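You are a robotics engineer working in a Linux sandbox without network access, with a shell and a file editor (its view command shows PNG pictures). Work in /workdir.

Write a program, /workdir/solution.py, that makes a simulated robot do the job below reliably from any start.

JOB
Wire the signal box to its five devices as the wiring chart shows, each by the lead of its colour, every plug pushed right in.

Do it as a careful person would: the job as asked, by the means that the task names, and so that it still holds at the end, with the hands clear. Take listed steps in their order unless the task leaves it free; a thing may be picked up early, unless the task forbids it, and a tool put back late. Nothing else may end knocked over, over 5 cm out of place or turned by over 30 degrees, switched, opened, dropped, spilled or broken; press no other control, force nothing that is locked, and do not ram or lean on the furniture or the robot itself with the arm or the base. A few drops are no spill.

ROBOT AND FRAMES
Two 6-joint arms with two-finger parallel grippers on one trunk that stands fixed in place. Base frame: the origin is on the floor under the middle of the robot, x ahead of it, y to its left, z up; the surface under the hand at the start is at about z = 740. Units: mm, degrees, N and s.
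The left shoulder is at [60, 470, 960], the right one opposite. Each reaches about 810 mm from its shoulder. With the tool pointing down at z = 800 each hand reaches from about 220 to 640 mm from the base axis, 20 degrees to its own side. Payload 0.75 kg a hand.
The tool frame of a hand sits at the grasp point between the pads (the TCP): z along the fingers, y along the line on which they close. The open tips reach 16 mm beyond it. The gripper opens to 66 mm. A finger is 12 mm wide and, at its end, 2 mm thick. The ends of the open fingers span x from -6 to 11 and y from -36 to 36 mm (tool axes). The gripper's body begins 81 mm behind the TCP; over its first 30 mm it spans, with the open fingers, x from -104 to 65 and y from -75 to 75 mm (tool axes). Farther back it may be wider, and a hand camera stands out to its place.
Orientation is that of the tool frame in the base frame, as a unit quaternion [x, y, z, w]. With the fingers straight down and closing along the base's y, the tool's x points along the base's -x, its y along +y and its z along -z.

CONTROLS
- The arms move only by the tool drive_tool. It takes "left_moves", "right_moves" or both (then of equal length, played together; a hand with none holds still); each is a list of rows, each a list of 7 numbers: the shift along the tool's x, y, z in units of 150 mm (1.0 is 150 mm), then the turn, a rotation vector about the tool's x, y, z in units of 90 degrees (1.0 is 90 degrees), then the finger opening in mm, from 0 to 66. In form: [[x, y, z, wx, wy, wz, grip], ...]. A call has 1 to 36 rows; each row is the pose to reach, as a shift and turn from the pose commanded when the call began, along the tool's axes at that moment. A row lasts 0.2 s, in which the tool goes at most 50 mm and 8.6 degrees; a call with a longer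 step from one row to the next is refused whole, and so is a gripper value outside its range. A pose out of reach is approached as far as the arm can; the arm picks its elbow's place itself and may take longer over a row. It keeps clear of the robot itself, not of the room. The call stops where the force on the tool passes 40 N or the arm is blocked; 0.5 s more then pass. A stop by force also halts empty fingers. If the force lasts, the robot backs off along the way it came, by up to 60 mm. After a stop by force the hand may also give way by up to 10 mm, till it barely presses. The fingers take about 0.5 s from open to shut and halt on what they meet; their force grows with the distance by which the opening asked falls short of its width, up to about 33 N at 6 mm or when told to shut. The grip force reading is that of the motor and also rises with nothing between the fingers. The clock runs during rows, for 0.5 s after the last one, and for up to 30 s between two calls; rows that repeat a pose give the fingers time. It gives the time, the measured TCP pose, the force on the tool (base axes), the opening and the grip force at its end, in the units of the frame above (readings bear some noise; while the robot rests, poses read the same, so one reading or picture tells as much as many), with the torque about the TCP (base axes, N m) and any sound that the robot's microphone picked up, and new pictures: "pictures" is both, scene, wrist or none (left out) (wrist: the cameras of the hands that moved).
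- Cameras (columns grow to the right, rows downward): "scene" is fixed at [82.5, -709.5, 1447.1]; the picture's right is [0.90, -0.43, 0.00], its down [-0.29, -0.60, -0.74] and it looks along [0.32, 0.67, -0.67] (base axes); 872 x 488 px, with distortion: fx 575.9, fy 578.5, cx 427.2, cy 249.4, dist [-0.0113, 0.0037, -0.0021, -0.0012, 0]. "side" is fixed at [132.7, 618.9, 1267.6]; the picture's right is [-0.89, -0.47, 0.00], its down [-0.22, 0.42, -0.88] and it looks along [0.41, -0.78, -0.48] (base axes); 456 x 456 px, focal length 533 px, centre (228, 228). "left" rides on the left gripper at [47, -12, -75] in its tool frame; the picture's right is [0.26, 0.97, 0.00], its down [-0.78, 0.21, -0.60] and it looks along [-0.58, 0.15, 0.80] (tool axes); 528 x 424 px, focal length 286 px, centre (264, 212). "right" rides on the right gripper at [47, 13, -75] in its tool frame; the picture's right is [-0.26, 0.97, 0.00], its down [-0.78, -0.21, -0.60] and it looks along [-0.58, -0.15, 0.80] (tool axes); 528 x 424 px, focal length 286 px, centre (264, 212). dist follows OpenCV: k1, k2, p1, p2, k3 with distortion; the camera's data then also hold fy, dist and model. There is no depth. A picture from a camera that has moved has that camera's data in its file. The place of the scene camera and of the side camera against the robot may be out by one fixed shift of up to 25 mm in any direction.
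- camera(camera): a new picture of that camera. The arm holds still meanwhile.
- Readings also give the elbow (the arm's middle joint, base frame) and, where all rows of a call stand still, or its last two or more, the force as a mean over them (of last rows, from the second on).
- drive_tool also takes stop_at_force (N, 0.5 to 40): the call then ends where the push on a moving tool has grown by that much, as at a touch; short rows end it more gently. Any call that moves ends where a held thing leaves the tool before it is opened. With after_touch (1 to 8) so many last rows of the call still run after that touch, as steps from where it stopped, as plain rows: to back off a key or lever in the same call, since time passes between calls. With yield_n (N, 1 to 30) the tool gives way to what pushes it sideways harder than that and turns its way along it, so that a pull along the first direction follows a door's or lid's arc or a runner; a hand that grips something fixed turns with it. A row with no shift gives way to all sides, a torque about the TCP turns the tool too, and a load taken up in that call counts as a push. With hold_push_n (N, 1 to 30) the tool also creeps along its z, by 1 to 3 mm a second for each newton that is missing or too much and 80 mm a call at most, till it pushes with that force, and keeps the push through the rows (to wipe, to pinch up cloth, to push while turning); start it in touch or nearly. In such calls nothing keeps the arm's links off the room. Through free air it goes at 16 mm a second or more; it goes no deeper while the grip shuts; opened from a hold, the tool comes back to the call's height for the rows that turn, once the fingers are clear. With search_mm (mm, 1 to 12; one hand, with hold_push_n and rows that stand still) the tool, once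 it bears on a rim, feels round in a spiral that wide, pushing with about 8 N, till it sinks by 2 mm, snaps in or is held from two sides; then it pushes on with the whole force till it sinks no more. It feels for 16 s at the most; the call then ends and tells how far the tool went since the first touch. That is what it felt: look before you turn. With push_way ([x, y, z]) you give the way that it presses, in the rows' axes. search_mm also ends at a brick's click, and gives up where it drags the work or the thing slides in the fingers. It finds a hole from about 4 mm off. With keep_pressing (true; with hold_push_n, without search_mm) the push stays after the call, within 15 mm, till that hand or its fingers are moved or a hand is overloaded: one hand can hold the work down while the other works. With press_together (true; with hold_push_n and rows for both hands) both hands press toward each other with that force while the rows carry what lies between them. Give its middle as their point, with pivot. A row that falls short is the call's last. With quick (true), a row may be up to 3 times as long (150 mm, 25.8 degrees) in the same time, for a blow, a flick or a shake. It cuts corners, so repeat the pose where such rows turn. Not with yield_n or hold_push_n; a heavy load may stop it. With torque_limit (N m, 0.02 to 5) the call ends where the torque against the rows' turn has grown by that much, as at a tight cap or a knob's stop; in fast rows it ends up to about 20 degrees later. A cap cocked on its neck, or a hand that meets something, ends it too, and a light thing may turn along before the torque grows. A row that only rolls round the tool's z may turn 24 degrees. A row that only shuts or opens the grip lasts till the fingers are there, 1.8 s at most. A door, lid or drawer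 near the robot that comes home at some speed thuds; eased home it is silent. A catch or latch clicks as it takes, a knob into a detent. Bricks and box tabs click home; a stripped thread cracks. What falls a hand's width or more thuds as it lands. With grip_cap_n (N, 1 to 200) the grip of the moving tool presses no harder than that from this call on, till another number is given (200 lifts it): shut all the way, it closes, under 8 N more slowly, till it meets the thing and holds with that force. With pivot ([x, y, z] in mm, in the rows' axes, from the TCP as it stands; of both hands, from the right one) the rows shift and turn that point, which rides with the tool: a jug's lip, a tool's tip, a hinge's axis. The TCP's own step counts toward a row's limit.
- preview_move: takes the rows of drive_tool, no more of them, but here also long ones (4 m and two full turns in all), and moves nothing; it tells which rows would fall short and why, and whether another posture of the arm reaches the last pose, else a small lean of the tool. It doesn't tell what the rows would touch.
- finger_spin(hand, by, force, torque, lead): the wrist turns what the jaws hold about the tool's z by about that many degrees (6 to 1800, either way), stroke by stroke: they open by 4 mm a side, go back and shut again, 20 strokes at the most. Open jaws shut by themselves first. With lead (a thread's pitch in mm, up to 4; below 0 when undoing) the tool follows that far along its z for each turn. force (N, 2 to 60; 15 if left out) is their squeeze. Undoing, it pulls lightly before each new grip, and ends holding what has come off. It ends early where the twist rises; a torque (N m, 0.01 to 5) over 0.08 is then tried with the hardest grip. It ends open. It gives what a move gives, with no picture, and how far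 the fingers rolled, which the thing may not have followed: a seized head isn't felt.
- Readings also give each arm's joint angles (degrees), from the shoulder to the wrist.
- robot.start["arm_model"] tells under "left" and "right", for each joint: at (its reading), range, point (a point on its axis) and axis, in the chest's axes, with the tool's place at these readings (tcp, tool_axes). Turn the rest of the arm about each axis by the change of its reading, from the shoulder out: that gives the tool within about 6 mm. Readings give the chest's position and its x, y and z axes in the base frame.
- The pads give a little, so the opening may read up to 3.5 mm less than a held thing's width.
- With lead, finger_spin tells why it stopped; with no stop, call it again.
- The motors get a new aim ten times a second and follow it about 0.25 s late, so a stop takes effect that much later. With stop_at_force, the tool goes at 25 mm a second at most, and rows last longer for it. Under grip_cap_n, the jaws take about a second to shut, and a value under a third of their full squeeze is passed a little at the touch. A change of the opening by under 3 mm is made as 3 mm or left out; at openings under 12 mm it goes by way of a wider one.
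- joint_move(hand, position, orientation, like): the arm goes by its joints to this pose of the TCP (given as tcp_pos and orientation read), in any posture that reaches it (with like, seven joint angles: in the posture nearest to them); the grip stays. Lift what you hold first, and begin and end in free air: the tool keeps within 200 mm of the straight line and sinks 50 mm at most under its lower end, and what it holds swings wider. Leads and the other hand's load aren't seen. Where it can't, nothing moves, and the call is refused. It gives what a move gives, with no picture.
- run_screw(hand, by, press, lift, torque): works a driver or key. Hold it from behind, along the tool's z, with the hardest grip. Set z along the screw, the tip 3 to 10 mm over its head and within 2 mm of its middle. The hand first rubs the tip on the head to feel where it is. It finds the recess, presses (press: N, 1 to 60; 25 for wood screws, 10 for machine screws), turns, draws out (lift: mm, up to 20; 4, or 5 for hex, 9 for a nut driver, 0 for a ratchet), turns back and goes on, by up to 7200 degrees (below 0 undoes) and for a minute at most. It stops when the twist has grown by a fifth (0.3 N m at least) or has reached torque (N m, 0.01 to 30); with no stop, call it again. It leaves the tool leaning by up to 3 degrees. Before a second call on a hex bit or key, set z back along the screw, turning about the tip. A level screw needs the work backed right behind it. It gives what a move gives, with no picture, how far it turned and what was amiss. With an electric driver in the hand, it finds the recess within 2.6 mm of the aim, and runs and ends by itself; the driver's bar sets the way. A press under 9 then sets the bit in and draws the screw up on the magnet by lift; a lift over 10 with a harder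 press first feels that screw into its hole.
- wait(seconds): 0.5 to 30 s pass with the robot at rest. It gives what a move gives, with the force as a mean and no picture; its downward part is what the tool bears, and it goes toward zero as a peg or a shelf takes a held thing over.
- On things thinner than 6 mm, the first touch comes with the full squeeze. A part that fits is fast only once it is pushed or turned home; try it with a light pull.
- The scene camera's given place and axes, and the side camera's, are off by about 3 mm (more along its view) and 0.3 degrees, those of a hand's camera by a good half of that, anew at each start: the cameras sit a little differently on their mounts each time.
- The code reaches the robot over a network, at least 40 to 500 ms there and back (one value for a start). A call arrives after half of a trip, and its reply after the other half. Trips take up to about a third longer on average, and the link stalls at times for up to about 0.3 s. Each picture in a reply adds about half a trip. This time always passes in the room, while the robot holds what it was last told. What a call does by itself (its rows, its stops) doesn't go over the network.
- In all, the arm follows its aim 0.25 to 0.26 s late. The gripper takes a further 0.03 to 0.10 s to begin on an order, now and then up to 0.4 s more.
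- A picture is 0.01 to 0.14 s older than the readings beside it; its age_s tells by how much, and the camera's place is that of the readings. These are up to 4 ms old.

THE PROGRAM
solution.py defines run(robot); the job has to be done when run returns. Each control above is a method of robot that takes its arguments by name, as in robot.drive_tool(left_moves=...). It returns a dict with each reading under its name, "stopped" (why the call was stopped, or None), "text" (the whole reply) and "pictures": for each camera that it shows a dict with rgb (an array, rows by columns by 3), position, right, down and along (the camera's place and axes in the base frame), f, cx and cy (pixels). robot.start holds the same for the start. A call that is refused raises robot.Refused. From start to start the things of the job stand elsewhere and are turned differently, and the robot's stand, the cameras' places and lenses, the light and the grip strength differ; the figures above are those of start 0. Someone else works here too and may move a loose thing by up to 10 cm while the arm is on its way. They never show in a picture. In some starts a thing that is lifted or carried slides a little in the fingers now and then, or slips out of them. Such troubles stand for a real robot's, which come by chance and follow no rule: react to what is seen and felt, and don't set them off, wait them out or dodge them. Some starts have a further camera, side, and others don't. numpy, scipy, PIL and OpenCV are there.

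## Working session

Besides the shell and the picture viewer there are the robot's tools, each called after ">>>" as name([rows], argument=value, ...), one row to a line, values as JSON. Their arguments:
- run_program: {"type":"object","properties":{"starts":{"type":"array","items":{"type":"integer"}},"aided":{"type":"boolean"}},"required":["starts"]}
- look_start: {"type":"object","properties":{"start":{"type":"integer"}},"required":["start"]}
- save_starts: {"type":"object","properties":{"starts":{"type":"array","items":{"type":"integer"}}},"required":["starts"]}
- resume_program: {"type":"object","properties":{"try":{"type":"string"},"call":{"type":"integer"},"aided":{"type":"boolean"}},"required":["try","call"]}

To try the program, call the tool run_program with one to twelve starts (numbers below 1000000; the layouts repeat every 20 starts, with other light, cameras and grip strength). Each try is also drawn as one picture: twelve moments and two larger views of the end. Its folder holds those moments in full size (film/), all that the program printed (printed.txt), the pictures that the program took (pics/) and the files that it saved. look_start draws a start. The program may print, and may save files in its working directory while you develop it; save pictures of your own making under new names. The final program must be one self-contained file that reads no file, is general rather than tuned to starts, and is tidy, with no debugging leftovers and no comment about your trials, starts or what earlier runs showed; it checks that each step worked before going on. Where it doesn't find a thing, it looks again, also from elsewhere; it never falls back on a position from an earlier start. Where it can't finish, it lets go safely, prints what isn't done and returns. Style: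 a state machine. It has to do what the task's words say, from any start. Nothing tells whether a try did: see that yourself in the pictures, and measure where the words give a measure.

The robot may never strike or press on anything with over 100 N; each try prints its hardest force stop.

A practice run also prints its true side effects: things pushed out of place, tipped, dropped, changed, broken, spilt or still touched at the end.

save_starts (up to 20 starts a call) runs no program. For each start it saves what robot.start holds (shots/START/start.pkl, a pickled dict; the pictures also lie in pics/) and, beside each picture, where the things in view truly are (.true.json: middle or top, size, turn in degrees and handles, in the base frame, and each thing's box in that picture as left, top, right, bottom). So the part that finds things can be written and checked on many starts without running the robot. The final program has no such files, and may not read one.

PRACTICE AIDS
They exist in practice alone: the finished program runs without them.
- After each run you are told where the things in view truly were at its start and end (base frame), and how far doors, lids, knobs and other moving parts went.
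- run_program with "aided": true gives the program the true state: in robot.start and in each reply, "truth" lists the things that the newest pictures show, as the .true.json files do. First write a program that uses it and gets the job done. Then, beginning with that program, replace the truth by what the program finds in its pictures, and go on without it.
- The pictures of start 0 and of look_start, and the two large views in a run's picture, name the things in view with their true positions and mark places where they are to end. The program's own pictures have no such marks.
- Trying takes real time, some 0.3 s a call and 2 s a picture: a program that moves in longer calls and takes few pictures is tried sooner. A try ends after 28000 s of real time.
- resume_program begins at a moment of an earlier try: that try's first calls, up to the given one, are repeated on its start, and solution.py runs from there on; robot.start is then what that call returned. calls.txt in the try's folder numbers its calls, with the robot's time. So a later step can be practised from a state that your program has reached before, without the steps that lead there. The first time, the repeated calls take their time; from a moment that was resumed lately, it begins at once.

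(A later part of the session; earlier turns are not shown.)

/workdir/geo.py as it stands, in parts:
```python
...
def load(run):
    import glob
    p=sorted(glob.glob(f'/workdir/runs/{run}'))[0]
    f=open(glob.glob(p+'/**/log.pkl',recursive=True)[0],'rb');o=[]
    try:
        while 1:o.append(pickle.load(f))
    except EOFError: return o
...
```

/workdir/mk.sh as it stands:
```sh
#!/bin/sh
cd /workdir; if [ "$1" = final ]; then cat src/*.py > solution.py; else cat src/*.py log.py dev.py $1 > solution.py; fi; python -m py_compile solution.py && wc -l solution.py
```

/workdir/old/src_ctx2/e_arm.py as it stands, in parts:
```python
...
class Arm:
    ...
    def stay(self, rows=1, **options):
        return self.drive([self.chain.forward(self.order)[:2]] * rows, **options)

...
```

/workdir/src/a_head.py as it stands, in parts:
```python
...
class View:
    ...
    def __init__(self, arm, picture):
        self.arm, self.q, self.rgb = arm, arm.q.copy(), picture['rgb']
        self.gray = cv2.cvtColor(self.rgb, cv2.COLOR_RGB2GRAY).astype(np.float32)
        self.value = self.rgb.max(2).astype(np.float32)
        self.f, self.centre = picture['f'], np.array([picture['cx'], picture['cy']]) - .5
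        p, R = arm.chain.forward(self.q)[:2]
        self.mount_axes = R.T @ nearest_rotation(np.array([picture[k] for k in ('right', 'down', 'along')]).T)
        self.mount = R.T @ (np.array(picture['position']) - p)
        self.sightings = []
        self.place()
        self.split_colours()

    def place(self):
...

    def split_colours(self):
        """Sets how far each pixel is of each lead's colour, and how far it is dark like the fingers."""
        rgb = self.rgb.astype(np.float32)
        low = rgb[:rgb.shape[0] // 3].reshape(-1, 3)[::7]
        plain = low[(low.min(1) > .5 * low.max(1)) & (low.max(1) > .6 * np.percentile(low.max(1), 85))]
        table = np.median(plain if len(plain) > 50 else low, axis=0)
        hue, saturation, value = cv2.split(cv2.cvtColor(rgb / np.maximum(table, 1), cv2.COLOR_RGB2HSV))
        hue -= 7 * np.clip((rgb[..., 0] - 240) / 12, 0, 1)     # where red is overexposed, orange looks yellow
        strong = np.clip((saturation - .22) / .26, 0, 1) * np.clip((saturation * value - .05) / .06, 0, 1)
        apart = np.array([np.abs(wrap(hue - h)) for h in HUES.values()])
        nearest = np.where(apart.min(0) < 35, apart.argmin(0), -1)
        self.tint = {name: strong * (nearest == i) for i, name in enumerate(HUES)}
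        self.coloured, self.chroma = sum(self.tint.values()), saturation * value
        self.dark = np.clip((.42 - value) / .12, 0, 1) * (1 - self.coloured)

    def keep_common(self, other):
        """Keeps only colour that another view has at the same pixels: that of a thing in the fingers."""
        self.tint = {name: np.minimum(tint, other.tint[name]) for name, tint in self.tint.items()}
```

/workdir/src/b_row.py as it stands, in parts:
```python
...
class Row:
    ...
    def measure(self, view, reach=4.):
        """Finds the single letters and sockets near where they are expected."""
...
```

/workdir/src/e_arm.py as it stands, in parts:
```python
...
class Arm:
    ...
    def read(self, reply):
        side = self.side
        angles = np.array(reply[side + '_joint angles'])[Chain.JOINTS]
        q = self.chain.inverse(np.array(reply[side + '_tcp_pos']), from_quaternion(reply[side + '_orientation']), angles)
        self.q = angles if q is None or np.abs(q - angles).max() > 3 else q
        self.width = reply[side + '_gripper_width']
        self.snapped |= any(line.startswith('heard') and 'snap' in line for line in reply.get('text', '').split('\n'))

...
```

```bash
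cd /workdir; cat src/e_arm.py; sed -n 1,260p src/f_job.py
```

```text
# ------------------------------------------------------------------ the arms

class Trouble(Exception):
    """A step did not work."""


class Arm:
    """One arm, moved by its true pose. Its joints are springs with friction, so the order has to lead them."""
    STIFFNESS = np.array([3, 4.6, 5, 1.2, 2.6, .3])     # N m for each degree of lead
    SLACK = np.array([.15, 1.2, .45, 0, 0, 0])          # the lead that friction takes up

    def __init__(self, robot, side):
        self.robot, self.side, self.chain = robot, side, Chain(robot.start, side)
        self.errors = np.zeros(15)
        self.joint_error, self.mount_error, self.aim_error, self.stand_error = np.split(self.errors, [6, 9, 12])
        self.sag, self.way = np.array([0, -.5, 0, 0, 0, 0]), np.zeros(6)
        self.opening, self.snapped = WIDE, False
        self.read(robot.start)
        self.order = self.chain.forward(self.q)[:2]

    def read(self, reply):
        side = self.side
        angles = np.array(reply[side + '_joint angles'])[Chain.JOINTS]
        q = self.chain.inverse(np.array(reply[side + '_tcp_pos']), from_quaternion(reply[side + '_orientation']), angles)
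        self.q = angles if q is None or np.abs(q - angles).max() > 3 else q
        self.width = reply[side + '_gripper_width']
        self.snapped |= any(line.startswith('heard') and 'snap' in line for line in reply.get('text', '').split('\n'))

    def pose(self):
        p, R = self.chain.forward(self.q + self.joint_error)[:2]
        return p + self.stand_error, R

    def joints_for(self, p, R, near):
        q = self.chain.inverse(p - self.stand_error, R, near + self.joint_error)
        return None if q is None else q - self.joint_error

    def reaches(self, p, R):
        """Whether it has this pose with elbow and wrist well bent."""
        wrist = p - 200 * R[:, 2] - self.chain.points[1]
        if np.linalg.norm(wrist) > 606:
            return False
        waist, heading = np.degrees([np.arctan2(wrist[1], wrist[0]), np.arctan2(-R[0, 1], R[1, 1])]) * self.chain.axes[0, 2]
        q = self.joints_for(p, R, np.array([waist, 30, 90, 0, 50, waist - heading]))
        return bool(q is not None and q[2] > 33 and q[4] > 10 and abs(q[3]) < 80
                    and (q > self.chain.range[:, 0] + 4).all() and (q < self.chain.range[:, 1] - 4).all())

    def drive(self, poses, picture=False):
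        """Plays orders, given as poses are read; returns a view if a picture is asked for."""
        p0, R0 = self.order
        rows = [np.r_[R0.T @ (p - p0) / 150, turn_vector(R0.T @ R) / 90, self.opening].tolist() for p, R in poses]
        reply = self.robot.drive_tool(pictures='wrist' if picture else 'none', **{self.side + '_moves': rows})
        self.read(reply)
        self.order = poses[-1]
        if reply['stopped']:
            self.order = self.chain.forward(self.q)[:2]
            raise Trouble('the %s arm was %s' % (self.side, reply['stopped']))
        return View(self, reply['pictures'][self.side]) if picture else None

    def grip(self, opening):
        """Sets the fingers and waits until they rest."""
        self.opening, start = opening, self.width
        for _ in range(4):
            before = self.width
            self.drive([self.order] * 2)
            if abs(self.width - opening) < 2 or abs(self.width - before) < .4 < abs(self.width - start):
                break

    def move(self, p, R, press=None, step=35., picture=False):
        """Goes straight to a true pose; press is a force that the hand is to exert there, and its point."""
        before, (p0, R0) = self.q, self.pose()
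        goal = self.joints_for(p, R, before)
        if goal is None:
            raise Trouble('a place is out of reach')
        at, _, points, axes = self.chain.forward(goal)
        J = np.radians(np.cross(axes, at - points)).T
        ending = np.linalg.lstsq(np.r_[J, axes.T], np.r_[p - p0, turn_vector(R @ R0.T)], rcond=1e-3)[0]
        self.way = np.where(np.abs(ending) > .04, np.sign(ending), self.way)
        lead = self.sag + self.SLACK * self.way
        if press:
            force, point = press
            lead = lead + np.cross(axes, at + point - p - points) @ force / 1000 / self.STIFFNESS
        view = self.glide(before + lead, goal + lead, step, picture)
        if not press:
            went = ((self.q - before) * self.way > .1)[:3]
            self.sag[:3] += .7 * went * np.clip(np.linalg.solve(J[:, :3], p - self.pose()[0]), -.8, .8)
        return view

    def glide(self, first, last, step, picture):
        """Orders a straight line between the poses of two sets of joint angles."""
        poses, (p0, R0) = [], self.order
        for (p, R), stride in ((self.chain.forward(first)[:2], 45.), (self.chain.forward(last)[:2], step)):
            spin = turn_vector(R @ R0.T)
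            n = int(max(min(np.linalg.norm(p - p0) / stride, 28), np.linalg.norm(spin) / 8)) + 1
            poses += [(p0 + s * (p - p0), turn(s * spin) @ R0) for s in np.arange(1, n + 1) / n]
            p0, R0 = p, R
        return self.drive(poses + poses[-1:] * (1 + picture), picture)

    def relax(self):
        """Stops pressing and leaves every joint in the middle of its slack."""
        self.way = np.zeros(6)
        self.glide(self.q + self.sag, self.q + self.sag, 45., False)

    def back_off(self, distance, picture=False):
        """Draws the fingers back along their own direction."""
        p, R = self.pose()
        return self.move(p - distance * R[:, 2], R, step=20., picture=picture)


# ------------------------------------------------------------------ the job

OUTLOOKS = {  # x, y, z, heading and tilt of the hand
    'left': [(400, 200, 900, 0, 10), (400, 60, 930, -15, 5), (430, 110, 860, -5, 20)],
    'right': [(400, -420, 900, 0, 10), (400, -270, 930, 15, 5), (400, -130, 890, 10, 15), (335, -140, 1010, 5, 22)]}
CHART_OUTLOOKS = [(370, -130, 1000, 15, 22), (370, -130, 1000, -5, 22), (400, -90, 1020, 25, 25), (400, -190, 1020, -10, 25)]
RESTS = {'left': (330, 330, 1000, 0, 10), 'right': (330, -420, 1000, 0, 10)}
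AIMING_TILTS = (20, 24, 13)     # at which the hand's camera sees both the held plug and its socket
TILTS = AIMING_TILTS + (30, 5, -8, -20)
ROLL = 20.0             # about the pin, toward the shoulder, for a socket that is else too far
FINGER_REACH = 18.5     # of the closed tips below the grasp point
HAND_CORNERS = np.array([(x, side * y, z) for x, y, z in ((-104, 25, -81), (65, 25, -81), (0, 75, -81), (-6, 16, 18))
                         for side in (-1, 1)])
PROBES = np.array([(0, y, z) for y in np.linspace(-4, 4, 21) for z in np.linspace(-6, 6, 31)])
PLUG_WIDTH = 16.8       # a wider grip has the plug on edge, or a lead with it
TRIES = 10


def grasp_pose(plug, tilt, where=BODY):
    R = plug.axes @ hand_axes(0, tilt)
    return plug.along(where) + R[:, 2] * (FINGER_REACH - PLUG_HALF) / (R[:, 2] @ plug.axes[:, 2]), R


def outlook_pose(outlook):
    return np.array(outlook[:3], float), hand_axes(*outlook[3:])


class Job:
    """The state machine: each state does one step, checks it and returns the next state."""

    def __init__(self, robot):
        self.robot = robot
        self.arms = [Arm(robot, 'left'), Arm(robot, 'right')]
        self.row, self.bench = Row(self.arms), Bench()
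        self.wanted, self.seated = {}, set()        # the colour for each socket; the sockets that are done
        self.ways = {}                              # the arm, tilt and roll with which each socket is served
        self.count = Counter()
        self.grasps = []                            # each plug as it lay when it was gripped, and where
        self.arm = self.arms[0]                     # the arm at work; the other one rests
        self.plug = self.socket = None              # the task in hand
        self.keep_off = []                          # courses of leads from which the plug is to be taken away
        self.where = self.tilt = self.spot = None   # how it is gripped, and where it is to be laid
        self.held = self.hole = None                # the plug in the hand's frame; the socket's mouth

    def run(self):
        state = self.survey
        while state:
            try:
                state = state()
            except (Trouble, self.robot.Refused):
                state = self.recover if self.again('trouble', 60) else None
        self.finish()

    # ---- helpers

    def again(self, what, limit):
        """Counts a try; tells whether it is within the limit."""
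        self.count[what] += 1
        return self.count[what] <= limit

    def once(self, what, socket):
        """Whether this is asked for the first time since the socket was last tried."""
        return self.again((what, socket, self.count[socket]), 1)

    def use(self, arm):
        if arm is not self.arm:
            self.arm.move(*outlook_pose(RESTS[self.arm.side]))
            self.arm = arm

    def look(self, p, R):
        self.arm.opening = WIDE
        return self.arm.move(p, R, picture=True)

    def study(self, view):
        """Improves the calibration and the knowledge of the table by a view."""
        self.row.measure(view)
        self.row.adjust((1, .5))
        self.bench.note(view, self.row.face, {self.wanted[s] for s in self.open_sockets()}, [self.home(s) for s in self.wanted])
        return view

    def open_sockets(self):
        return [s for s in self.wanted if s not in self.seated]

    def home(self, socket, roll=0):
        """The plug as it sits when right in."""
        return Plug(self.wanted[socket], self.row.socket(socket) - X * (PLUG_TIP - PIN_LENGTH), turn(X * roll))

    def tasks(self):
        """The loose plug for each open socket; a lead's ends keep their order, so that it makes no loop."""
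        tasks = {}
        for colour in HUES:
            sockets = [s for s in self.open_sockets() if self.wanted[s] == colour]
            plugs = self.bench.best(colour, len(sockets))
            apart = np.subtract.outer([p.middle[1] for p in plugs], [self.row.socket(s)[1] for s in sockets])
            tasks.update((sockets[j], plugs[i]) for i, j in zip(*linear_sum_assignment(apart ** 2)))
        return tasks

    def arms_for(self, point):
        """Both arms, the nearer first."""
        return sorted(self.arms, key=lambda arm: abs(arm.chain.points[1, 1] - point[1]))

    def clear_of_row(self, p, R):
        """Whether the hand keeps off the housings, their knobs and the lamp's tower."""
        x, y, z = (p + HAND_CORNERS @ R.T - [self.row.face, self.row.y['LAMP'], TABLE]).T
        return np.all((x < -3) | (x < 22) & (z > 86) | (z > np.where(np.abs(y) < 55, 163, 116)))

    def tilt_for(self, arm, plugs, where=BODY, tilts=TILTS):
        """A tilt at which the arm can hold a plug in all these poses, or None."""
        for tilt in tilts:
            poses = [grasp_pose(plug, tilt, where) for plug in plugs]
            if all(self.clear_of_row(p, R) and arm.reaches(p, R) and arm.reaches(p - 80 * R[:, 2], R) for p, R in poses):
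                return tilt
        return None

    def way_for(self, plugs, socket, arms):
        """An arm, tilt and roll by which a plug in any of these poses gets to the socket, or None."""
        y = self.row.socket(socket)[1]
        for roll, arm in ((roll, arm) for roll in (0, ROLL) for arm in arms):
            side = np.sign(arm.chain.points[1, 1] - y)
            if not (roll and any(0 < side * (self.row.socket(s)[1] - y) < 60 for s in self.wanted)):
                tilt = self.tilt_for(arm, plugs + [self.home(socket, -side * roll)], tilts=AIMING_TILTS)
                if tilt:
                    return arm, tilt, -side * roll
        return None

    def hindrance(self, plug, where):
        """How far leads and other plugs are in the way of the fingers at this hold."""
        fingers = [plug.along(where) + side * 13 * plug.axes[:, 1] for side in (-1, 1)]
        others = [other.along(along) for other in self.bench.plugs if other is not plug and other.sure
                  for along in (-15, -4, 7, 17)]
        return (max(0, plug.pinching[where] / HARMLESS - 1)
                + sum(max(0, overhang(self.home(s), plug.along(where)) - 3) for s in self.seated) / 2
                + 3 * any(np.linalg.norm(other - finger) < 10 for other in others for finger in fingers))

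    def hindered(self, plug):
        return plug.crossed or self.hindrance(plug, BODY) > 0

    def cost(self, plug, where):
        """The hindrance, and more if the plug is still where it was gripped like this before."""
        failures = sum(hold == where and old.colour == plug.colour and np.linalg.norm(old.middle - plug.middle) < 20
                       for old, hold in self.grasps)
        return self.hindrance(plug, where) + failures ** 2 + 1.5 * (where != BODY)

    def holding(self):
        return self.arm.opening == SHUT and self.arm.width > (12 if self.where == BODY else .8)

    def check_hold(self):
        if not self.holding():
            raise Trouble('the plug has slipped out')

    def steer(self, tip, force=0, **options):
        """Brings the pin's end to a place with the plug square to the row, pushing it on with a force."""
        return self.arm.move(*self.steering(tip), press=(force * X, tip) if force else None, **options)

    def steering(self, tip):
        R = turn(X * self.ways[self.socket][2]) @ self.held.axes.T
        return tip - R @ self.held.along(PLUG_TIP), R

    def tip(self):
        """The pin's end, counted from the socket's mouth."""
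        return self.held.carried(*self.arm.pose()).along(PLUG_TIP) - self.hole

    def gap(self, socket):
        """Looks how far the plug stands out of the socket; None if none is seen there."""
        arm, tilt, roll = self.ways[socket]
        self.use(arm)
        home = self.home(socket, roll)
        p, R = grasp_pose(home, tilt)
        patch = Patch(self.study(self.look(p - 80 * R[:, 2] - 15 * X, R)), home, covered=0)
        guess = max((home.moved(np.r_[-out, np.zeros(5)]) for out in (0, 4, 8)), key=patch.score)
        plug = patch.fit(guess, (5, 1, .5, 0, 1, 3))
        own, bare, _ = patch.shares(plug)
        gap = home.middle[0] - plug.middle[0]
        return gap if own > .5 and bare < .25 and gap < PIN_LENGTH + 1 else None

    def judge(self, socket, snapped):
        """Notes whether the socket is done; returns the state that pushes again if that is in doubt."""
        self.seated.discard(socket)
        gap = self.gap(socket)
        if gap is not None and (gap < 1 if self.count[socket, 'pushes'] else gap < .2 and snapped):
            self.seated.add(socket)
        elif gap is not None and self.again((socket, 'pushes'), 6):
            _, self.tilt, roll = self.ways[socket]
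            self.socket, self.plug = socket, self.home(socket, roll).moved(np.r_[-max(gap, 0), np.zeros(5)])
            return self.regrasp
        return None

    def close_on(self, plug, rise=0):
        """Sets the fingers astride the plug, so much higher than usual, and closes them; tells whether they hold it."""
        arm, (p, R) = self.arm, grasp_pose(plug, self.tilt, self.where)
        arm.opening, p = NARROW, p + rise * Z
        for back in (45, 28, 18, 4):
            arm.move(p - back * R[:, 2], R, step=15.)
        if p[2] < TABLE + FINGER_REACH + 1:
            arm.move(p, R, press=(-4 * Z, p))
            arm.relax()
        else:
            arm.move(p, R)
        if (p - arm.pose()[0]) @ R[:, 2] < 8:
            arm.grip(SHUT)
        at, axes = arm.pose()
        middle = plug.middle + axes[:, 1] * ((at - plug.along(self.where)) @ axes[:, 1])
        self.held = Plug(plug.colour, middle, axes @ R.T @ plug.axes).within(at, axes)
        arm.snapped = False
        return self.holding() and arm.width < NARROW - 3

    # ---- states

    def survey(self):
        """Finds the box and the devices and calibrates both arms on them."""
        if not self.again('survey', 4):
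            return None
        shift = (self.count['survey'] - 1) * np.array([-12, 20 * (-1) ** self.count['survey'], 10, 0, 0])
        for arm in self.arms:
            self.use(arm)
            for outlook in OUTLOOKS[arm.side]:
                self.row.search(self.look(*outlook_pose(outlook + shift)))
        if not self.row.y:
            return self.survey
        self.row.calibrate()
        if len(self.row.y) < len(UNITS):
            for view in self.row.views:
                self.row.search(view, calibrated=True)
            self.row.calibrate()
        fitting = [sum((self.row.misses(v) < 1.5).sum() for v in self.row.views if v.arm is arm) for arm in self.arms]
        if len(self.row.y) < len(UNITS) or min(fitting) < 15:
            return self.survey
        for view in self.row.views:
            self.bench.note(view, self.row.face, set(HUES), [])
        return self.learn_wiring

    def learn_wiring(self):
        """Reads the chart, from further places if need be."""
        votes, view = {}, self.row.views[-1]
        for outlook in CHART_OUTLOOKS + [None]:
            read_chart(view, self.row.face, votes)
            wiring = wiring_from(votes)
            if wiring:
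                self.wanted = {socket: colour for colour, sockets in wiring.items() for socket in sockets}
                return self.choose
            view = outlook and self.look(*outlook_pose(outlook))
        return None

    def choose(self):
        """Picks the next socket; a plug that its lead would cover is first taken out of the way."""
        sockets = [s for s in self.open_sockets() if self.count[s] < TRIES]
        tasks = {s: plug for s, plug in self.tasks().items() if s in sockets}
        for self.socket in sockets:
            self.plug = tasks.get(self.socket)
            if self.plug and not self.plug.sure and self.once('peer', self.socket):
                return self.peer
            if not (self.plug and self.plug.sure) and self.once('search', self.socket):
                return self.search
        if not tasks:
            self.count.update({s: 2 for s in sockets})
            return self.choose if sockets else self.inspect
        sequence, done = Sequence({s: self.home(s) for s in self.wanted}, tasks, self.bench.bends), frozenset(self.seated)
        first = min(tasks, key=lambda s: sequence.after(s, done)[0] + .3 * self.count[s]
                    + .3 * self.hindered(tasks[s]) + (not tasks[s].sure))
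        order = sequence.after(first, done)[1]
```

```bash
cd /workdir; sed -n 260,540p src/f_job.py; cat log.py dev.py
```

```text
        order = sequence.after(first, done)[1]
        self.socket, self.keep_off = first, []
        for i, socket in enumerate(order):
            plug, stages = tasks[socket], (done | {first}, done | set(order[:i]))
            if (i and min(sequence.risk(socket, stage) for stage in stages) > sequence.risk(socket, done) + .6
                    and plug.sure and not self.hindered(plug) and not self.count[socket, 'shifts']):
                self.socket = socket
                self.keep_off = [sequence.course(colour, stage) for stage in stages
                                 for colour, pair in sequence.pairs.items() if pair & stage and colour != plug.colour]
                break
        self.plug = tasks[self.socket]
        return self.approach

    def search(self):
        """Looks over the table for a missing plug, from other places each time."""
        colour = self.wanted[self.socket]
        middle = np.mean([self.row.socket(s)[1] for s in self.wanted if self.wanted[s] == colour])
        x, z, heading = [(350, 930, 0), (420, 880, 20), (300, 900, -20)][self.count[self.socket, 'searches'] % 3]
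        self.count[self.socket, 'searches'] += 1
        for y in sorted(range(-520, 300, 115), key=lambda y: abs(y - middle)):
            self.use(self.arms_for((x, y))[0])
            self.study(self.look(*outlook_pose((x, y, z, heading, 5))))
            if sum(p.sure for p in self.bench.best(colour, 2)) >= sum(self.wanted[s] == colour for s in self.open_sockets()):
                break
        return self.choose

    def peer(self):
        """Looks at a half hidden plug from its sides."""
        plug, arm = self.plug, self.arms_for(self.plug.middle)[0]
        for heading in (35, -35):
            aside = Plug(plug.colour, plug.middle, turn(Z * heading))
            tilt = self.tilt_for(arm, [aside], CABLE)
            if tilt:
                self.use(arm)
                p, R = grasp_pose(aside, tilt, CABLE)
                self.study(self.look(p - 95 * R[:, 2], R))
        return self.choose

    def approach(self):
        """Takes a close look at the plug, along the way that the fingers will go."""
        plug, socket, arms = self.plug, self.socket, self.arms_for(self.row.socket(self.socket))
        way = self.way_for([plug], socket, arms)
        options = ((arm, where, self.tilt_for(arm, [plug], where)) for where in HOLDS for arm in ([way[0]] if way else arms))
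        arm, where, tilt = next((option for option in options if option[2]), (None,) * 3)
        if arm is None or not self.again((socket, 'looks', self.count[socket]), 6):
            return self.tug
        self.use(arm)
        p, R = grasp_pose(plug, tilt, where)
        view = self.study(self.look(p - 85 * R[:, 2], R))
        self.bench.forget(plug)
        seen = [p for p in self.bench.plugs if p.colour == plug.colour and p.view is view
                and np.linalg.norm(p.middle - plug.middle) < 25]
        self.plug = next((p for p in seen if p.sure), None)
        if self.plug:
            return self.plan if abs(wrap(self.plug.heading - plug.heading)) < 25 else self.choose
        patch = Patch(view, plug)
        self.plug = Find(patch.fit(plug, (2, 2, 0, 0, 0, 5)), patch)
        if not self.plug.likely:
            return self.choose
        self.plug.sure = plug.sure
        self.bench.plugs = [self.plug] + [p for p in self.bench.plugs if p not in seen]
        return self.plan

    def plan(self):
        """Decides between taking the plug to its socket and laying it at a better place first."""
        arm, plug, socket = self.arm, self.plug, self.socket
        way = self.way_for([plug], socket, [arm])
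        for where in sorted(HOLDS, key=lambda where: self.cost(plug, where)):
            if self.cost(plug, where) > 6 + 4 * self.count[socket, 'tugs'] or not self.tilt_for(arm, [plug], where):
                continue
            if where == BODY and way and not self.keep_off:
                self.ways[socket], self.tilt, self.where, self.spot = way, way[1], BODY, None
                return self.grasp
            for spot in self.bench.spots(plug, self.row.face, self.keep_off):
                self.tilt = self.tilt_for(arm, [spot, plug], where)
                strays = [spot.moved(np.array([0, 10, 0, 0, 0, -20]) * side) for side in (-1, 1)]
                if self.tilt and self.way_for(strays, socket, self.arms):
                    self.where, self.spot = where, spot
                    self.count[socket] += not self.again((socket, 'shifts'), 6)
                    return self.grasp
        return self.tug

    def grasp(self):
        """Takes the plug up from the table, drawing it out first from under what hinders it."""
        arm, plug, hindered = self.arm, self.plug, self.hindered(self.plug)
        beside = plug.pinching[self.where] > HARMLESS
        self.bench.forget(plug)
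        self.grasps.append((plug, self.where))
        if (not self.close_on(plug, 6 * (beside and self.where == BODY))
                or beside and arm.width > PLUG_WIDTH and self.again((self.socket, 'pinches'), 2)):
            self.count[self.socket] += 1
            return self.let_go
        if hindered and self.where != NUT:
            p, R = arm.pose()
            arm.move(p + 4 * Z, R)
            arm.move(p + 4 * Z - 35 * plug.axes[:, 0], R, step=10.)
        arm.back_off(70)
        self.check_hold()
        return self.carry if self.spot is None else self.lay_down

    def tug(self):
        """Drags a plug that cannot be gripped where it lies into the open by its lead."""
        plug = self.plug
        self.bench.forget(plug)
        self.count.update([self.socket, (self.socket, 'tugs'), (self.socket, 'shifts')])
        behind = np.clip(plug.along(-70)[:2], (370, -520), (420, 280))
        self.use(self.arms_for(behind)[0])
        view = self.look(*outlook_pose((behind[0] - 30, behind[1], 900, 0, 5)))
        for piece in sorted(lead_pieces(view, plug), key=lambda piece: self.cost(piece, CABLE)):
            way = piece.along(CABLE) - plug.middle - 80 * X
            drawn = Plug(piece.colour, piece.middle + 70 * way / np.linalg.norm(way), piece.axes)
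            for arm in self.arms_for(piece.middle):
                self.tilt, self.where = self.tilt_for(arm, [piece, drawn], CABLE), CABLE
                if self.tilt and self.cost(piece, CABLE) < 10 and drawn.along(CABLE)[0] > 230:
                    self.use(arm)
                    self.grasps.append((piece, CABLE))
                    p, R = grasp_pose(piece, self.tilt, CABLE)
                    arm.move(p - 85 * R[:, 2], R)
                    if self.close_on(piece):
                        arm.move(p + 10 * Z, R)
                        arm.move(p + 10 * Z + drawn.middle - piece.middle, R, step=10.)
                    return self.let_go
        return self.choose

    def lay_down(self):
        """Lays the plug on the chosen spot."""
        R = self.spot.axes @ self.held.axes.T
        p = self.spot.middle - R @ self.held.middle
        for height in (65, 20, 6):
            self.arm.move(p + height * Z, R, step=25.)
        self.arm.move(p, R, press=(-2 * Z, p))
        return self.let_go

    def let_go(self):
        """Opens the fingers, rises and looks at what lies there."""
        self.arm.relax()
        self.arm.grip(NARROW)
        p, R = self.arm.pose()
        above = p + R[:, 2] * (TABLE + 130 - p[2]) / R[2, 2]
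        self.arm.move((p + above) / 2, R, step=20.)
        self.study(self.look(above, R))
        return self.choose

    def carry(self):
        """Brings the plug before its socket, over the leads already plugged."""
        self.count[self.socket] += 1
        self.count['aims'] = self.count[self.socket, 'pushes'] = 0
        self.steer(self.row.socket(self.socket) + (-40, 0, 35), step=25.)
        self.check_hold()
        return self.aim

    def aim(self):
        """Measures the plug in the fingers, against two backgrounds, and the socket."""
        self.count['aims'] += 1
        socket = self.row.socket(self.socket)
        if self.count['aims'] > 1:
            self.steer(socket - 26 * X, step=10.)
        aside = 12 * (-1) ** (self.count['aims'] + 1) * np.sign(self.arm.chain.points[1, 1] - socket[1])
        other = self.steer(socket + (-36, aside, 32), step=15., picture=True)
        view = self.steer(socket - 26 * X, step=15., picture=True)
        self.check_hold()
        self.row.measure(view)
        self.row.adjust((1, .5))
        self.hole = self.row.socket_seen(self.socket, view)
        view.keep_common(other)
        expected = self.held.carried(view.hand, view.hand_axes)
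        patch = Patch(view, expected, covered=0)
        plug = patch.fit(expected, (3, 2, 1, 0, 2, 4))
        if self.count['aims'] > 1 or np.linalg.norm(plug.middle - expected.middle) > 3:
            plug = patch.fit(plug, (6, 2, 4, 0, 6, 4))
        square = view.hand_axes @ hand_axes(0, self.tilt).T
        plug = Plug(plug.colour, plug.along(BODY_MIDDLE) - BODY_MIDDLE * square[:, 0], square)
        patch = Patch(view, plug, covered=0)
        plug = patch.fit_held(plug, (-25, 25, 45) if self.arm.width > PLUG_WIDTH else (0,))
        self.held = plug.within(view.hand, view.hand_axes)
        off_hold = (view.hand + view.hand_axes[:, 2] * (FINGER_REACH - PLUG_HALF) - plug.along(BODY)) @ plug.axes - 2 * Z
        askew = np.linalg.norm(turn_vector(plug.axes.T @ square)) > 7
        p, R = self.steering(self.hole + PIN_LENGTH * X)
        if (patch.shares(plug)[0] < .75 or np.abs(off_hold).max() > 9 or self.count['aims'] > 2
                or askew and not (self.arm.reaches(p, R) and self.clear_of_row(p, R))):
            return self.put_aside
        return self.feel

    def feel(self):
        """Tries the pin at the socket; each time it meets the face, the likeliest place left comes next."""
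        chance = np.exp(-((PROBES / (1, 1.3, 1.8)) ** 2).sum(1) / 2 / self.count['aims'])
        slant = X + .25 * Y * np.sign(self.arm.chain.points[1, 1] - self.hole[1])    # keeps the waist turning one way
        for _ in range(7 * self.count['aims']):
            offset = PROBES[chance.argmax()]
            for depth in (-15, -9, -4, 3):
                self.steer(self.hole + offset + depth * slant, step=6.)
            self.check_hold()
            for force in (6, 11, 12, 13, 14):
                depth = self.tip()[0]
                self.steer(self.hole + offset + (depth + 1) * X, force)
                if self.tip()[0] > 4.4:
                    return self.push
                if force > 6 and self.tip()[0] < depth + .35:
                    break
            for place, weight in ((self.tip(), .95), (offset, .4)):
                chance *= 1 - weight * np.exp(-(np.linalg.norm((PROBES - place)[:, 1:], axis=1) / 1.3) ** 3)
        return self.aim

    def push(self):
        """Pushes the plug along its axis, harder by steps, until it snaps in, and then firmly home."""
        line = self.tip() * (Y + Z)
        try:
            for force in (12, 16, 20, 23, 26, 29):
                if not self.arm.snapped:
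                    self.steer(self.hole + line + (self.tip()[0] + 1) * X, force)
            if self.arm.snapped:
                self.steer(self.hole + line + (self.tip()[0] + .5) * X, 19)
        except Trouble:
            pass
        pushes = self.count[self.socket, 'pushes']
        if not self.arm.snapped and pushes > 2:
            return self.put_aside
        return self.release if self.arm.snapped or pushes or self.count['aims'] > 1 else self.aim

    def release(self):
        """Lets go of the plug and looks whether it is right in."""
        self.arm.relax()
        self.arm.grip(NARROW)
        self.arm.back_off(45)
        return self.judge(self.socket, self.arm.snapped) or self.choose

    def regrasp(self):
        """Takes a new hold on a plug that stands out of its socket."""
        self.where, self.hole = BODY, self.row.socket(self.socket)
        if not self.close_on(self.plug):
            return self.release
        self.arm.snapped = self.count[self.socket, 'pushes'] == 1 and self.tip()[0] > PIN_LENGTH - 2
        return self.push

    def put_aside(self):
        """Takes the plug away from the row to lay it down."""
        p, R = self.arm.pose()
        self.arm.move(p - X * max(0, p[0] - self.row.face + 70), R, step=10.)
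        self.arm.move(np.r_[self.arm.pose()[0][:2], max(p[2], TABLE + 85)], R)
        for self.spot in self.bench.spots(self.held.carried(*self.arm.pose()), self.row.face):
            R = self.spot.axes @ self.held.axes.T
            if self.arm.reaches(self.spot.middle - R @ self.held.middle, R):
                return self.lay_down
        return self.let_go

    def recover(self):
        """Frees the hand after a step that went wrong."""
        self.arm.relax()
        if not self.wanted:
            self.arm.back_off(40)
            return self.survey
        return self.put_aside if self.holding() and self.held and self.once('aside', self.socket) else self.let_go

    def inspect(self):
        """Looks once more at every plug, since later leads may have pulled at it."""
        if not self.again('inspect', 8):
            return None
        for socket in sorted(self.seated, key=lambda s: self.row.socket(s)[1], reverse=self.arm is self.arms[0]):
            state = self.judge(socket, True)
            if socket not in self.seated:
                return state or self.choose
        return None

    def finish(self):
        """Clears the hands and tells what is not done."""
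        try:
            self.arm.grip(max(self.arm.opening, NARROW))
            self.arm.back_off(30)
            self.arm.move(*outlook_pose(RESTS[self.arm.side]))
        except (Trouble, self.robot.Refused) as trouble:
            print('The hand could not go back to its rest: %s' % trouble)
        if not self.wanted:
            print('Not done: nothing is wired, as the box, the devices or the chart could not be made out.')
        for socket in self.open_sockets():
            print('Not done: the %s lead is not plugged into %s.' % (self.wanted[socket], socket))


def run(robot):
    Job(robot).run()
import pickle
class Log:
    def __init__(s,robot):
        s.r=robot; s.start=robot.start; s.Refused=robot.Refused; s.n=0; s.f=open('log.pkl','wb'); s._w('start',{},robot.start)
    def _w(s,name,kw,r):
        s.last=r; pickle.dump((name,kw,r),s.f); s.f.flush(); s.n+=1
    def __getattr__(s,name):
        def call(**kw):
            r=getattr(s.r,name)(**kw); s._w(name,kw,r); return r
        return call


# ---- development tracing
import time as _time, traceback as _tb, builtins as _b
np.set_printoptions(precision=1, suppress=True, linewidth=200, sign=' ')
TRACE = []
_out = open('states.txt', 'w')
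def say(*a): _b.print(*a, file=_out); _out.flush()
def _force(a): return np.array(a.robot.last[a.side + '_ft_force'])
def _wrap_state(name):
    f = getattr(Job, name)
    def g(self, *a):
        n0, t0 = self.robot.n, _time.process_time()
        try:
            r = f(self, *a)
        except Exception as e:
            say('%3d %s TROUBLE %r' % (self.robot.n - 1, name, e))
            if not isinstance(e, Trouble): print(_tb.format_exc())
            raise
        a = self.arm; x = ''; nxt = r and r.__name__
        if name == 'survey': x = '%s %s' % (self.row.face, [(p.colour[0], *np.int32(p.middle[:2]).tolist(), int(p.heading), int(p.sure)) for p in self.bench.plugs])
        if name == 'learn_wiring': x = str(self.wanted)
        if name in ('choose', 'approach') and self.plug and nxt in ('approach', 'plan', 'peer'): x = '%s->%s %s %.0f own %.2f%s%s%s pinch %s' % (self.plug.colour, self.socket, np.int32(self.plug.middle[:2]), self.plug.heading, self.plug.own, '' if self.plug.sure else ' UNSURE', ' CROSSED' * bool(self.plug.crossed), ' AHEAD' * bool(self.keep_off), np.int32(np.array(list(self.plug.pinching.values())) * 100))
        if nxt == 'search': x = self.socket
        if name == 'tug' and nxt == 'let_go': x = 'at %s w %.1f' % (self.grasps[-1][0].along(CABLE), a.width)
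        if name == 'plan' and nxt == 'grasp': x = 'tilt %s where %s ' % (self.tilt, self.where) + ('spot %s %.0f' % (self.spot.middle[:2], self.spot.heading) if self.spot else 'roll %s' % self.ways.get(self.socket, [0] * 3)[2])
        if name in ('grasp', 'regrasp'): x = 'w %.1f' % a.width
        if name == 'aim': x = 'hole %s held %s %s' % ((self.hole - self.row.socket(self.socket))[1:], self.held.middle, turn_vector(hand_axes(0, self.tilt) @ self.held.axes))
        if name in ('feel', 'push'): x = 'tip %s F %s snap %s' % (self.tip(), _force(a), a.snapped)
        say('%3d %s %-8s %2dc %4.1fs > %s  %s' % (self.robot.n - 1, a.side[0], name, self.robot.n - n0, _time.process_time() - t0, nxt, x))
        return r
    g.__name__ = name
    setattr(Job, name, g)
for _n in 'survey learn_wiring choose search peer approach plan grasp tug lay_down let_go carry aim feel push release regrasp put_aside recover inspect'.split():
    _wrap_state(_n)
_gap = Job.gap
def _g(self, s):
    r = _gap(self, s); say('      gap', s, r if r is None else round(r, 1)); return r
Job.gap = _g
_move = Arm.move
def _m(self, p, R, press=None, step=35., picture=False):
    p0 = self.pose()[0]
    r = _move(self, p, R, press, step, picture); at, Ra = self.pose()
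    TRACE.append(dict(n=self.robot.n - 1, side=self.side, p0=p0, p=p, e=at - p, er=turn_vector(Ra @ R.T), F=_force(self), press=press and press[0], way=self.way.copy(), sag=self.sag.copy(), q=self.q, snap=self.snapped, w=self.width,
                      tip=JOB.tip() if JOB.held is not None and JOB.hole is not None else None, socket=JOB.socket, errors=self.errors.copy(), face=JOB.row.face, ys=dict(JOB.row.y)))
    return r
Arm.move = _m
def run(robot):
    global JOB
    JOB = Job(Log(robot))
    try: JOB.run()
    finally:
        pickle.dump(TRACE, open('trace.pkl', 'wb')); say('END', sorted(JOB.seated)); print('END', len(JOB.seated), JOB.robot.n, 'calls')
```

```bash
cd /workdir; ls -l --time-style=full-iso runs/019_start2[1345]/; ls runs/019_start25/pics | tail -4; python - <<'E'
import pickle
for r in ('019_start25','019_start21','019_start23'):
    f=open(f'runs/{r}/log.pkl','rb'); L=[]
    try:
        while 1: L.append(pickle.load(f))
    except Exception as e: print(r, repr(e))
    print(len(L)-1, L[-1][0], L[-1][1].get('pictures'), L[-1][2]['text'][:300].replace('\n',' | '))
E
tail -3 runs/019_start21/states.txt runs/019_start23/states.txt; cat runs/019_start2[135]/printed.txt; free -m; nproc; df -h /workdir; du -sh runs
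```

```text
runs/019_start21/:
total 31116
-rw-r--r-- 1 agent agent 31766507 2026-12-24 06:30:51.224910705 +0000 log.pkl
drwxr-xr-x 2 agent agent     4096 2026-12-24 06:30:51.088910711 +0000 pics
-rw-r--r-- 1 agent agent        0 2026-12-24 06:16:23.349381309 +0000 printed.txt
-rw-r--r-- 1 agent agent    75347 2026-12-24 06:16:22.796712459 +0000 solution.py
-rw-r--r-- 1 agent agent     5611 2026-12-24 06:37:30.228892786 +0000 states.txt

runs/019_start23/:
total 31152
-rw-r--r-- 1 agent agent 31803179 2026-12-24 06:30:34.788911443 +0000 log.pkl
drwxr-xr-x 2 agent agent     4096 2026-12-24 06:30:33.724911491 +0000 pics
-rw-r--r-- 1 agent agent        0 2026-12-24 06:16:58.312948110 +0000 printed.txt
-rw-r--r-- 1 agent agent    75347 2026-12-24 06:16:57.725992912 +0000 solution.py
-rw-r--r-- 1 agent agent     5559 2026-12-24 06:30:22.112912012 +0000 states.txt

runs/019_start24/:
total 51220
-rw-r--r-- 1 agent agent     8216 1970-01-01 00:00:00.000000000 +0000 calls.txt
drwxr-xr-x 2 agent agent     4096 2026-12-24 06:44:29.080873976 +0000 film
-rw-r--r-- 1 agent agent  1408688 1970-01-01 00:00:00.000000000 +0000 film.png
-rw-r--r-- 1 agent agent 50658104 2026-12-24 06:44:03.988875103 +0000 log.pkl
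drwxr-xr-x 2 agent agent     4096 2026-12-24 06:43:58.040875370 +0000 pics
-rw-r--r-- 1 agent agent       17 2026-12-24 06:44:04.020875101 +0000 printed.txt
-rw-r--r-- 1 agent agent    75347 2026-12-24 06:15:49.136654332 +0000 solution.py
-rw-r--r-- 1 agent agent     8290 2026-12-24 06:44:04.020875101 +0000 states.txt
-rw-r--r-- 1 agent agent   261744 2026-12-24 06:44:04.016875102 +0000 trace.pkl

runs/019_start25/:
total 32532
-rw-r--r-- 1 agent agent     4438 1970-01-01 00:00:00.000000000 +0000 calls.txt
drwxr-xr-x 2 agent agent     4096 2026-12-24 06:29:22.448914692 +0000 film
-rw-r--r-- 1 agent agent  1460193 1970-01-01 00:00:00.000000000 +0000 film.png
-rw-r--r-- 1 agent agent 31743624 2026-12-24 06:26:36.124922161 +0000 log.pkl
drwxr-xr-x 2 agent agent     4096 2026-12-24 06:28:48.792916203 +0000 pics
-rw-r--r-- 1 agent agent        0 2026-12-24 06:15:50.425807112 +0000 printed.txt
-rw-r--r-- 1 agent agent    75347 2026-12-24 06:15:49.892639733 +0000 solution.py
-rw-r--r-- 1 agent agent     4983 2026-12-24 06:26:30.600922409 +0000 states.txt
224_right.json
224_right.png
236_right.json
236_right.png
019_start25 EOFError('Ran out of input')
199 drive_tool wrist time: 378.1 | left_tcp_pos: [332.4, 330.0, 1009.0] | left_orientation: [-0.009, 0.994, -0.008, 0.112] | left_ft_force: [0.9, -1.0, -0.7] | left_mean force: [1.36, -0.83, -0.97] | left_wrist_torque: [-0.06, -0.07, -0.03] | left_gripper_width: 65.6 | left_gripper_force: 0.1 | left_joint angles: [31.1, -16.5, 0.0, 118
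019_start21 EOFError('Ran out of input')
204 drive_tool wrist time: 434.2 | left_tcp_pos: [335.7, 328.6, 1000.6] | left_orientation: [0.01, 0.996, -0.008, 0.093] | left_ft_force: [1.0, -0.3, 0.1] | left_mean force: [0.41, 0.34, -0.65] | left_wrist_torque: [-0.06, -0.03, 0.02] | left_gripper_width: 65.9 | left_gripper_force: 0.1 | left_joint angles: [30.0, -14.3, 0.0, 117.5, -
019_start23 EOFError('Ran out of input')
212 drive_tool wrist time: 369.1 | left_tcp_pos: [421.8, 51.2, 838.5] | left_orientation: [-0.314, 0.937, 0.044, 0.145] | left_ft_force: [-6.9, 10.0, 0.4] | left_mean force: [-6.17, 9.33, 0.52] | left_wrist_torque: [-0.08, -0.09, -0.05] | left_gripper_width: 65.8 | left_gripper_force: 0.1 | left_joint angles: [55.4, 48.3, 0.0, 58.3, -1
               total        used        free      shared  buff/cache   available
Mem:            3984         381        3458          13         371        3602
Swap:              0           0           0
2
Filesystem      Size  Used Avail Use% Mounted on
/dev/vda        252G  5.7G   76G   7% /
3.5G	runstail: option used in invalid context -- 3
```

```bash
cd /workdir; python - <<'E'
import re
p='src/a_head.py'; s=open(p).read()
s=s.replace("""        self.arm, self.q, self.rgb = arm, arm.q.copy(), picture['rgb']
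        self.gray = cv2.cvtColor(self.rgb, cv2.COLOR_RGB2GRAY).astype(np.float32)
        self.value = self.rgb.max(2).astype(np.float32)
""","""        self.arm, self.q, rgb = arm, arm.q.copy(), picture['rgb'].astype(np.float32)
        self.gray, self.value = cv2.cvtColor(rgb, cv2.COLOR_RGB2GRAY), rgb.max(2)
""")
s=s.replace("""        self.split_colours()
""","""        self.split_colours(rgb)
""")
s=s.replace("""    def split_colours(self):""","""    def split_colours(self, rgb):""")
s=s.replace("""        rgb = self.rgb.astype(np.float32)
""","")
s=s.replace("""        self.tint = {name: np.minimum(tint, other.tint[name]) for name, tint in self.tint.items()}
""","""        self.tint = {name: np.minimum(tint, other.tint[name]) for name, tint in self.tint.items()}

    def shed(self):
        \"\"\"Frees the picture's memory; the pose and the sightings stay.\"\"\"
        self.gray = self.value = self.tint = self.coloured = self.chroma = self.dark = None
""")
open(p,'w').write(s)
p='src/f_job.py'; s=open(p).read()
s=s.replace("""        \"\"\"Improves the calibration and the knowledge of the table by a view.\"\"\"
        self.row.measure(view)
""","""        \"\"\"Improves the calibration and the knowledge of the table by a new view.\"\"\"
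        for old in self.row.views:
            old.shed()
        self.row.measure(view)
""")
open(p,'w').write(s)
E
grep -n "\.rgb" src/*.py *.py | grep -v "^solution" | head -20; ./mk.sh; grep -h -A8 "roll -\?20" runs/01[5-9]*/states.txt | grep -E "plan|aim|feel|push|gap" | cut -c1-150 | head -90
```

```text
a4.py:26:    im=cv2.warpAffine(P.view.rgb,Mx,(270,270),flags=cv2.INTER_CUBIC|cv2.WARP_INVERSE_MAP)
c2.py:16:        ims+=[up(v.flatten(v.rgb,middle,-Y,down,900,500),.55)]
c5.py:30:    im=V[i].rgb[::-1,::-1]
c7.py:12:        im=v.rgb.copy()
h2.py:7:    M=np.c_[np.eye(2)/P.scale/k,P.corner];im=cv2.warpAffine(v.rgb,M,(270*k,270*k),flags=cv2.INTER_CUBIC|cv2.WARP_INVERSE_MAP)
h3.py:6:    rgb=v.rgb.astype(np.float32);M=np.c_[np.eye(2)/P.scale,P.corner]
loc.py:8:        s.rgb=pic['rgb']; s.val=s.rgb.max(2).astype(np.float32); s.gray=cv2.cvtColor(s.rgb,cv2.COLOR_RGB2GRAY).astype(np.float32)
loc.py:22:        q=s.project(P); return bool(np.all(q>m) and q[0]<s.rgb.shape[1]-m and q[1]<s.rgb.shape[0]-m)
t4.py:11:    im=v.warp(v.rgb,c-u*12,u/8,w/8,720,280)
t6.py:19:                    P=Patch(v,p);M=np.c_[np.eye(2)/P.scale,P.corner];im=cv2.warpAffine(v.rgb,M,(270,270),flags=cv2.INTER_CUBIC|cv2.WARP_INVERSE_MAP)
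t7.py:8:    v=V[i];v.place();im=up(v.rgb,2)
1478 solution.py
251 l plan      0c  0.0s > grasp  tilt 20 where -9.5 roll -20.0
261 l carry     1c  0.0s > aim  
263 l aim       2c  0.3s > feel  hole [-0.1 -0.2] held [-12.1   0.9  14.7] [-0.  -3.5 -1.5]
268 l feel      5c  0.0s > push  tip [ 4.5 -0.3  0.5] F [-6.9  2.8  0.3] snap False
272 l push      4c  0.0s > release  tip [13.4 -1.1  0.8] F [-26.9   6.4  -3.3] snap True
      gap 1 -2.6
382 l plan      0c  0.0s > grasp  tilt 24 where -9.5 roll -20.0
392 l carry     1c  0.0s > aim  
394 l aim       2c  0.2s > feel  hole [ 0.1 -0.2] held [-9.4  0.8 17. ] [-0.  -0.7  1.4]
418 l feel     24c  0.2s > push  tip [ 6.2  0.3  0.3] F [-15.5   5.9   2.5] snap False
420 l push      2c  0.0s > release  tip [10.2 -0.   0.6] F [-17.8   3.5  -1.4] snap True
      gap 1 -0.8
383 l plan      0c  0.0s > grasp  tilt 20 where -9.5 roll -20.0
393 l carry     1c  0.0s > aim  
395 l aim       2c  0.2s > feel  hole [-0.1 -0.1] held [-10.8   0.3  16.6] [ 0.  -0.3 -0.9]
401 l feel      6c  0.6s > push  tip [ 6.4 -0.  -1.2] F [-19.   11.3   0.5] snap False
404 l push      3c 114.5s > release  tip [12.2 -0.2 -0.9] F [-27.8  10.7   0.5] snap True
      gap 1 -1.0
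178 l plan      0c  0.0s > grasp  tilt 20 where -9.5 roll -20.0
188 l carry     1c  0.0s > aim  
190 l aim       2c  0.3s > feel  hole [-0.1 -0. ] held [-9.  -0.3 13. ] [ 0.  -0.2  1.6]
195 l feel      5c  0.0s > push  tip [ 4.2  0.7 -0.5] F [-16.2  12.5   2.5] snap False
198 l push      3c  0.0s > release  tip [12.1  0.7 -0.6] F [-30.1  11.6   3.7] snap True
      gap 1 -1.3
309 l plan      0c  0.0s > grasp  tilt 20 where -9.5 roll -20.0
319 l carry     1c  0.0s > aim  
321 l aim       2c  0.2s > feel  hole [-0.1 -0. ] held [-11.3   0.9  14.6] [-0.  -1.3  0.5]
333 l feel     12c  0.1s > push  tip [ 6.2  0.4  0.6] F [-18.8  11.3  -0.1] snap False
339 l push      6c  0.0s > release  tip [ 10.7   1.    1.9] F [-18.9  -4.    3.8] snap False
      gap 1 -1.0
141 l plan      0c  0.0s > grasp  tilt 20 where -9.5 roll -20.0
151 l carry     1c  0.0s > aim  
153 l aim       2c  0.7s > feel  hole [-0.  -0.1] held [-10.8   0.7  16.3] [ 0.  -1.9  0.5]
159 l feel      6c  0.0s > push  tip [ 6.   0.1 -0.6] F [-16.3   6.8  -3.4] snap False
162 l push      3c  0.0s > release  tip [12.6  0.2 -0.5] F [  1.5 -19.5  -5.6] snap True
      gap 1 -1.1
193 l plan      0c  0.0s > grasp  tilt 20 where -9.5 roll -20.0
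203 l carry     1c  0.0s > aim  
205 l aim       2c  0.8s > feel  hole [-0.1 -0.2] held [-12.2   0.9  15. ] [ 0.  -4.3  0.1]
211 l feel      6c  0.0s > push  tip [ 7.2  0.2 -0. ] F [-20.3  11.2   0.1] snap False
213 l push      2c  0.0s > release  tip [13.   0.1 -0.4] F [-8.8 -6.6  1.7] snap True
      gap 1 -1.5
169 l plan      0c  0.0s > grasp  tilt 20 where -9.5 roll -20.0
179 l carry     1c  0.0s > aim  
181 l aim       2c  0.7s > feel  hole [ 0.3 -0.2] held [-12.2   0.9  15.2] [-0.  -0.8 -0.1]
187 l feel      6c  0.0s > push  tip [ 6.8  0.4 -0.6] F [-17.6   7.6  -1.7] snap False
190 l push      3c  0.0s > release  tip [13.7  0.3 -1.1] F [-19.9   0.5   2.6] snap True
      gap 1 -1.5
280 r plan      0c  0.0s > grasp  tilt 13 where -9.5 roll 20.0
290 r carry     1c  0.0s > aim  
292 r aim       2c  0.9s > feel  hole [-0.  -0.2] held [-11.1   0.6  13.2] [-0.  -0.2  1.1]
298 r feel      6c  0.0s > push  tip [ 6.6  1.1 -0.4] F [-14.9   2.5  -2.8] snap False
300 r push      2c  0.0s > release  tip [12.1  1.  -0.8] F [-18.3   2.   -4.3] snap True
      gap STOP -1.0
293 r plan      0c  0.0s > grasp  tilt 30 where -9.5 roll 20.0
303 r carry     1c  0.0s > aim  
305 r aim       2c  0.9s > feel  hole [ 0.  -0.1] held [-10.8   0.7  18.9] [-0.1  5.4  4.3]
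310 r feel      5c  0.0s > push  tip [ 5.6 -2.6 -0.9] F [-4.6  1.4  2.9] snap False
316 r push      6c  0.0s > aim  tip [ 6.4 -2.5 -0.7] F [-19.    5.9  -3.9] snap False
319 r aim       3c  0.9s > feel  hole [ 0.  0.] held [-11.4  -0.6  19.9] [-0.   2.8  0.9]
324 r feel      5c  0.0s > push  tip [ 6.7 -5.3 -0.8] F [-0.1  6.4 -3.5] snap False
330 r push      6c  0.0s > release  tip [ 7.  -5.5 -0.7] F [-23.6   0.4  -7. ] snap False
 66 l plan      0c  0.0s > grasp  tilt 20 where -9.5 roll -20.0
 76 l carry     1c  0.0s > aim  
 78 l aim       2c  0.7s > feel  hole [ 0.  0.] held [-9.8  0.9 16.4] [-0.  -0.7 -0.2]
120 l feel     42c  0.3s > aim  tip [ 1.4  0.2  1.9] F [ -4.  -10.   -4.6] snap False
123 l aim       3c  0.8s > feel  hole [ 0.  0.] held [-10.1   1.1  16.9] [ 0.  -0.6  0.1]
196 l feel     73c  0.5s > push  tip [ 5.9 -3.5 -0.5] F [-11.9   0.4  -1.4] snap False
200 l push      4c  0.0s > release  tip [13.1 -4.2 -0.8] F [-29.9  12.    1.7] snap True
      gap 1 -0.6
 63 l plan      0c  0.0s > grasp  tilt 20 where -9.5 roll -20.0
 73 l carry     1c  0.0s > aim  
 75 l aim       2c  0.7s > feel  hole [-0.1 -0.2] held [-11.8  -0.   16.1] [ 0.  -3.1  0.2]
 80 l feel      5c  0.0s > push  tip [ 4.5  0.1 -0.1] F [-7.3  0.4  1.3] snap False
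 84 l push      4c  0.0s > release  tip [13.1 -0.1 -0.3] F [-31.3  14.5   1.6] snap True
      gap 1 -1.0
186 l plan      0c  0.0s > grasp  tilt 20 where -9.5 roll -20.0
196 l carry     1c  0.0s > aim  
198 l aim       2c  0.7s > feel  hole [-0.1 -0. ] held [-12.3  -0.1  15.6] [-0.  -0.8 -0.3]
203 l feel      5c  0.0s > push  tip [ 4.4  1.1 -0.4] F [-15.1  10.5  -0.2] snap False
206 l push      3c  0.0s > release  tip [13.7  0.7 -1.4] F [-28.3  10.    3.5] snap True
      gap 1 -1.1
192 l plan      0c  0.0s > grasp  tilt 20 where -9.5 roll -20.0
202 l carry     1c  0.0s > aim  
204 l aim       2c  0.8s > feel  hole [-0. -0.] held [-12.3  -0.5  14.6] [ 0.  -0.6  0. ]
210 l feel      6c  0.0s > push  tip [ 5.1  0.5  0.1] F [-16.8   5.7  -0.5] snap False
214 l push      4c  0.0s > release  tip [12.   0.1 -0.6] F [-30.4  10.8   0.3] snap True
      gap 1 -1.0
214 l plan      0c  0.0s > grasp  tilt 20 where -9.5 roll -20.0
224 l carry     1c  0.0s > aim  
```

```bash
cd /workdir; cat show.py; python show.py 019_start22 143 150 152 153 154 155 169 n=4 k=1
```

```text
import sys
from geo import *
L=load(sys.argv[1]); ims=[]
crop=None;k=1;n=3
for a in sorted(sys.argv[2:],key=lambda a:"=" not in a):
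    if a.startswith('c='): crop=[int(x) for x in a[2:].split(',')];continue
    if a.startswith('k='): k=float(a[2:]);continue
    if a.startswith('n='): n=int(a[2:]);continue
    i,_,cam=a.partition(':');P=L[int(i)][2]['pictures']
    cam=cam or [c for c in P if c in('left','right')][0]
    im=P[cam]['rgb']
    if cam in('left','right'): im=im[::-1,::-1]
    if crop: im=im[crop[1]:crop[3],crop[0]:crop[2]]
    ims.append(lab(up(im,k) if k!=1 else im,a))
save('z',grid(ims,n))Traceback (most recent call last):
  File "/workdir/show.py", line 10, in <module>
    cam=cam or [c for c in P if c in('left','right')][0]
               ~~~~~~~~~~~~~~~~~~~~~~~~~~~~~~~~~~~~~~^^^
IndexError: list index out of range
```

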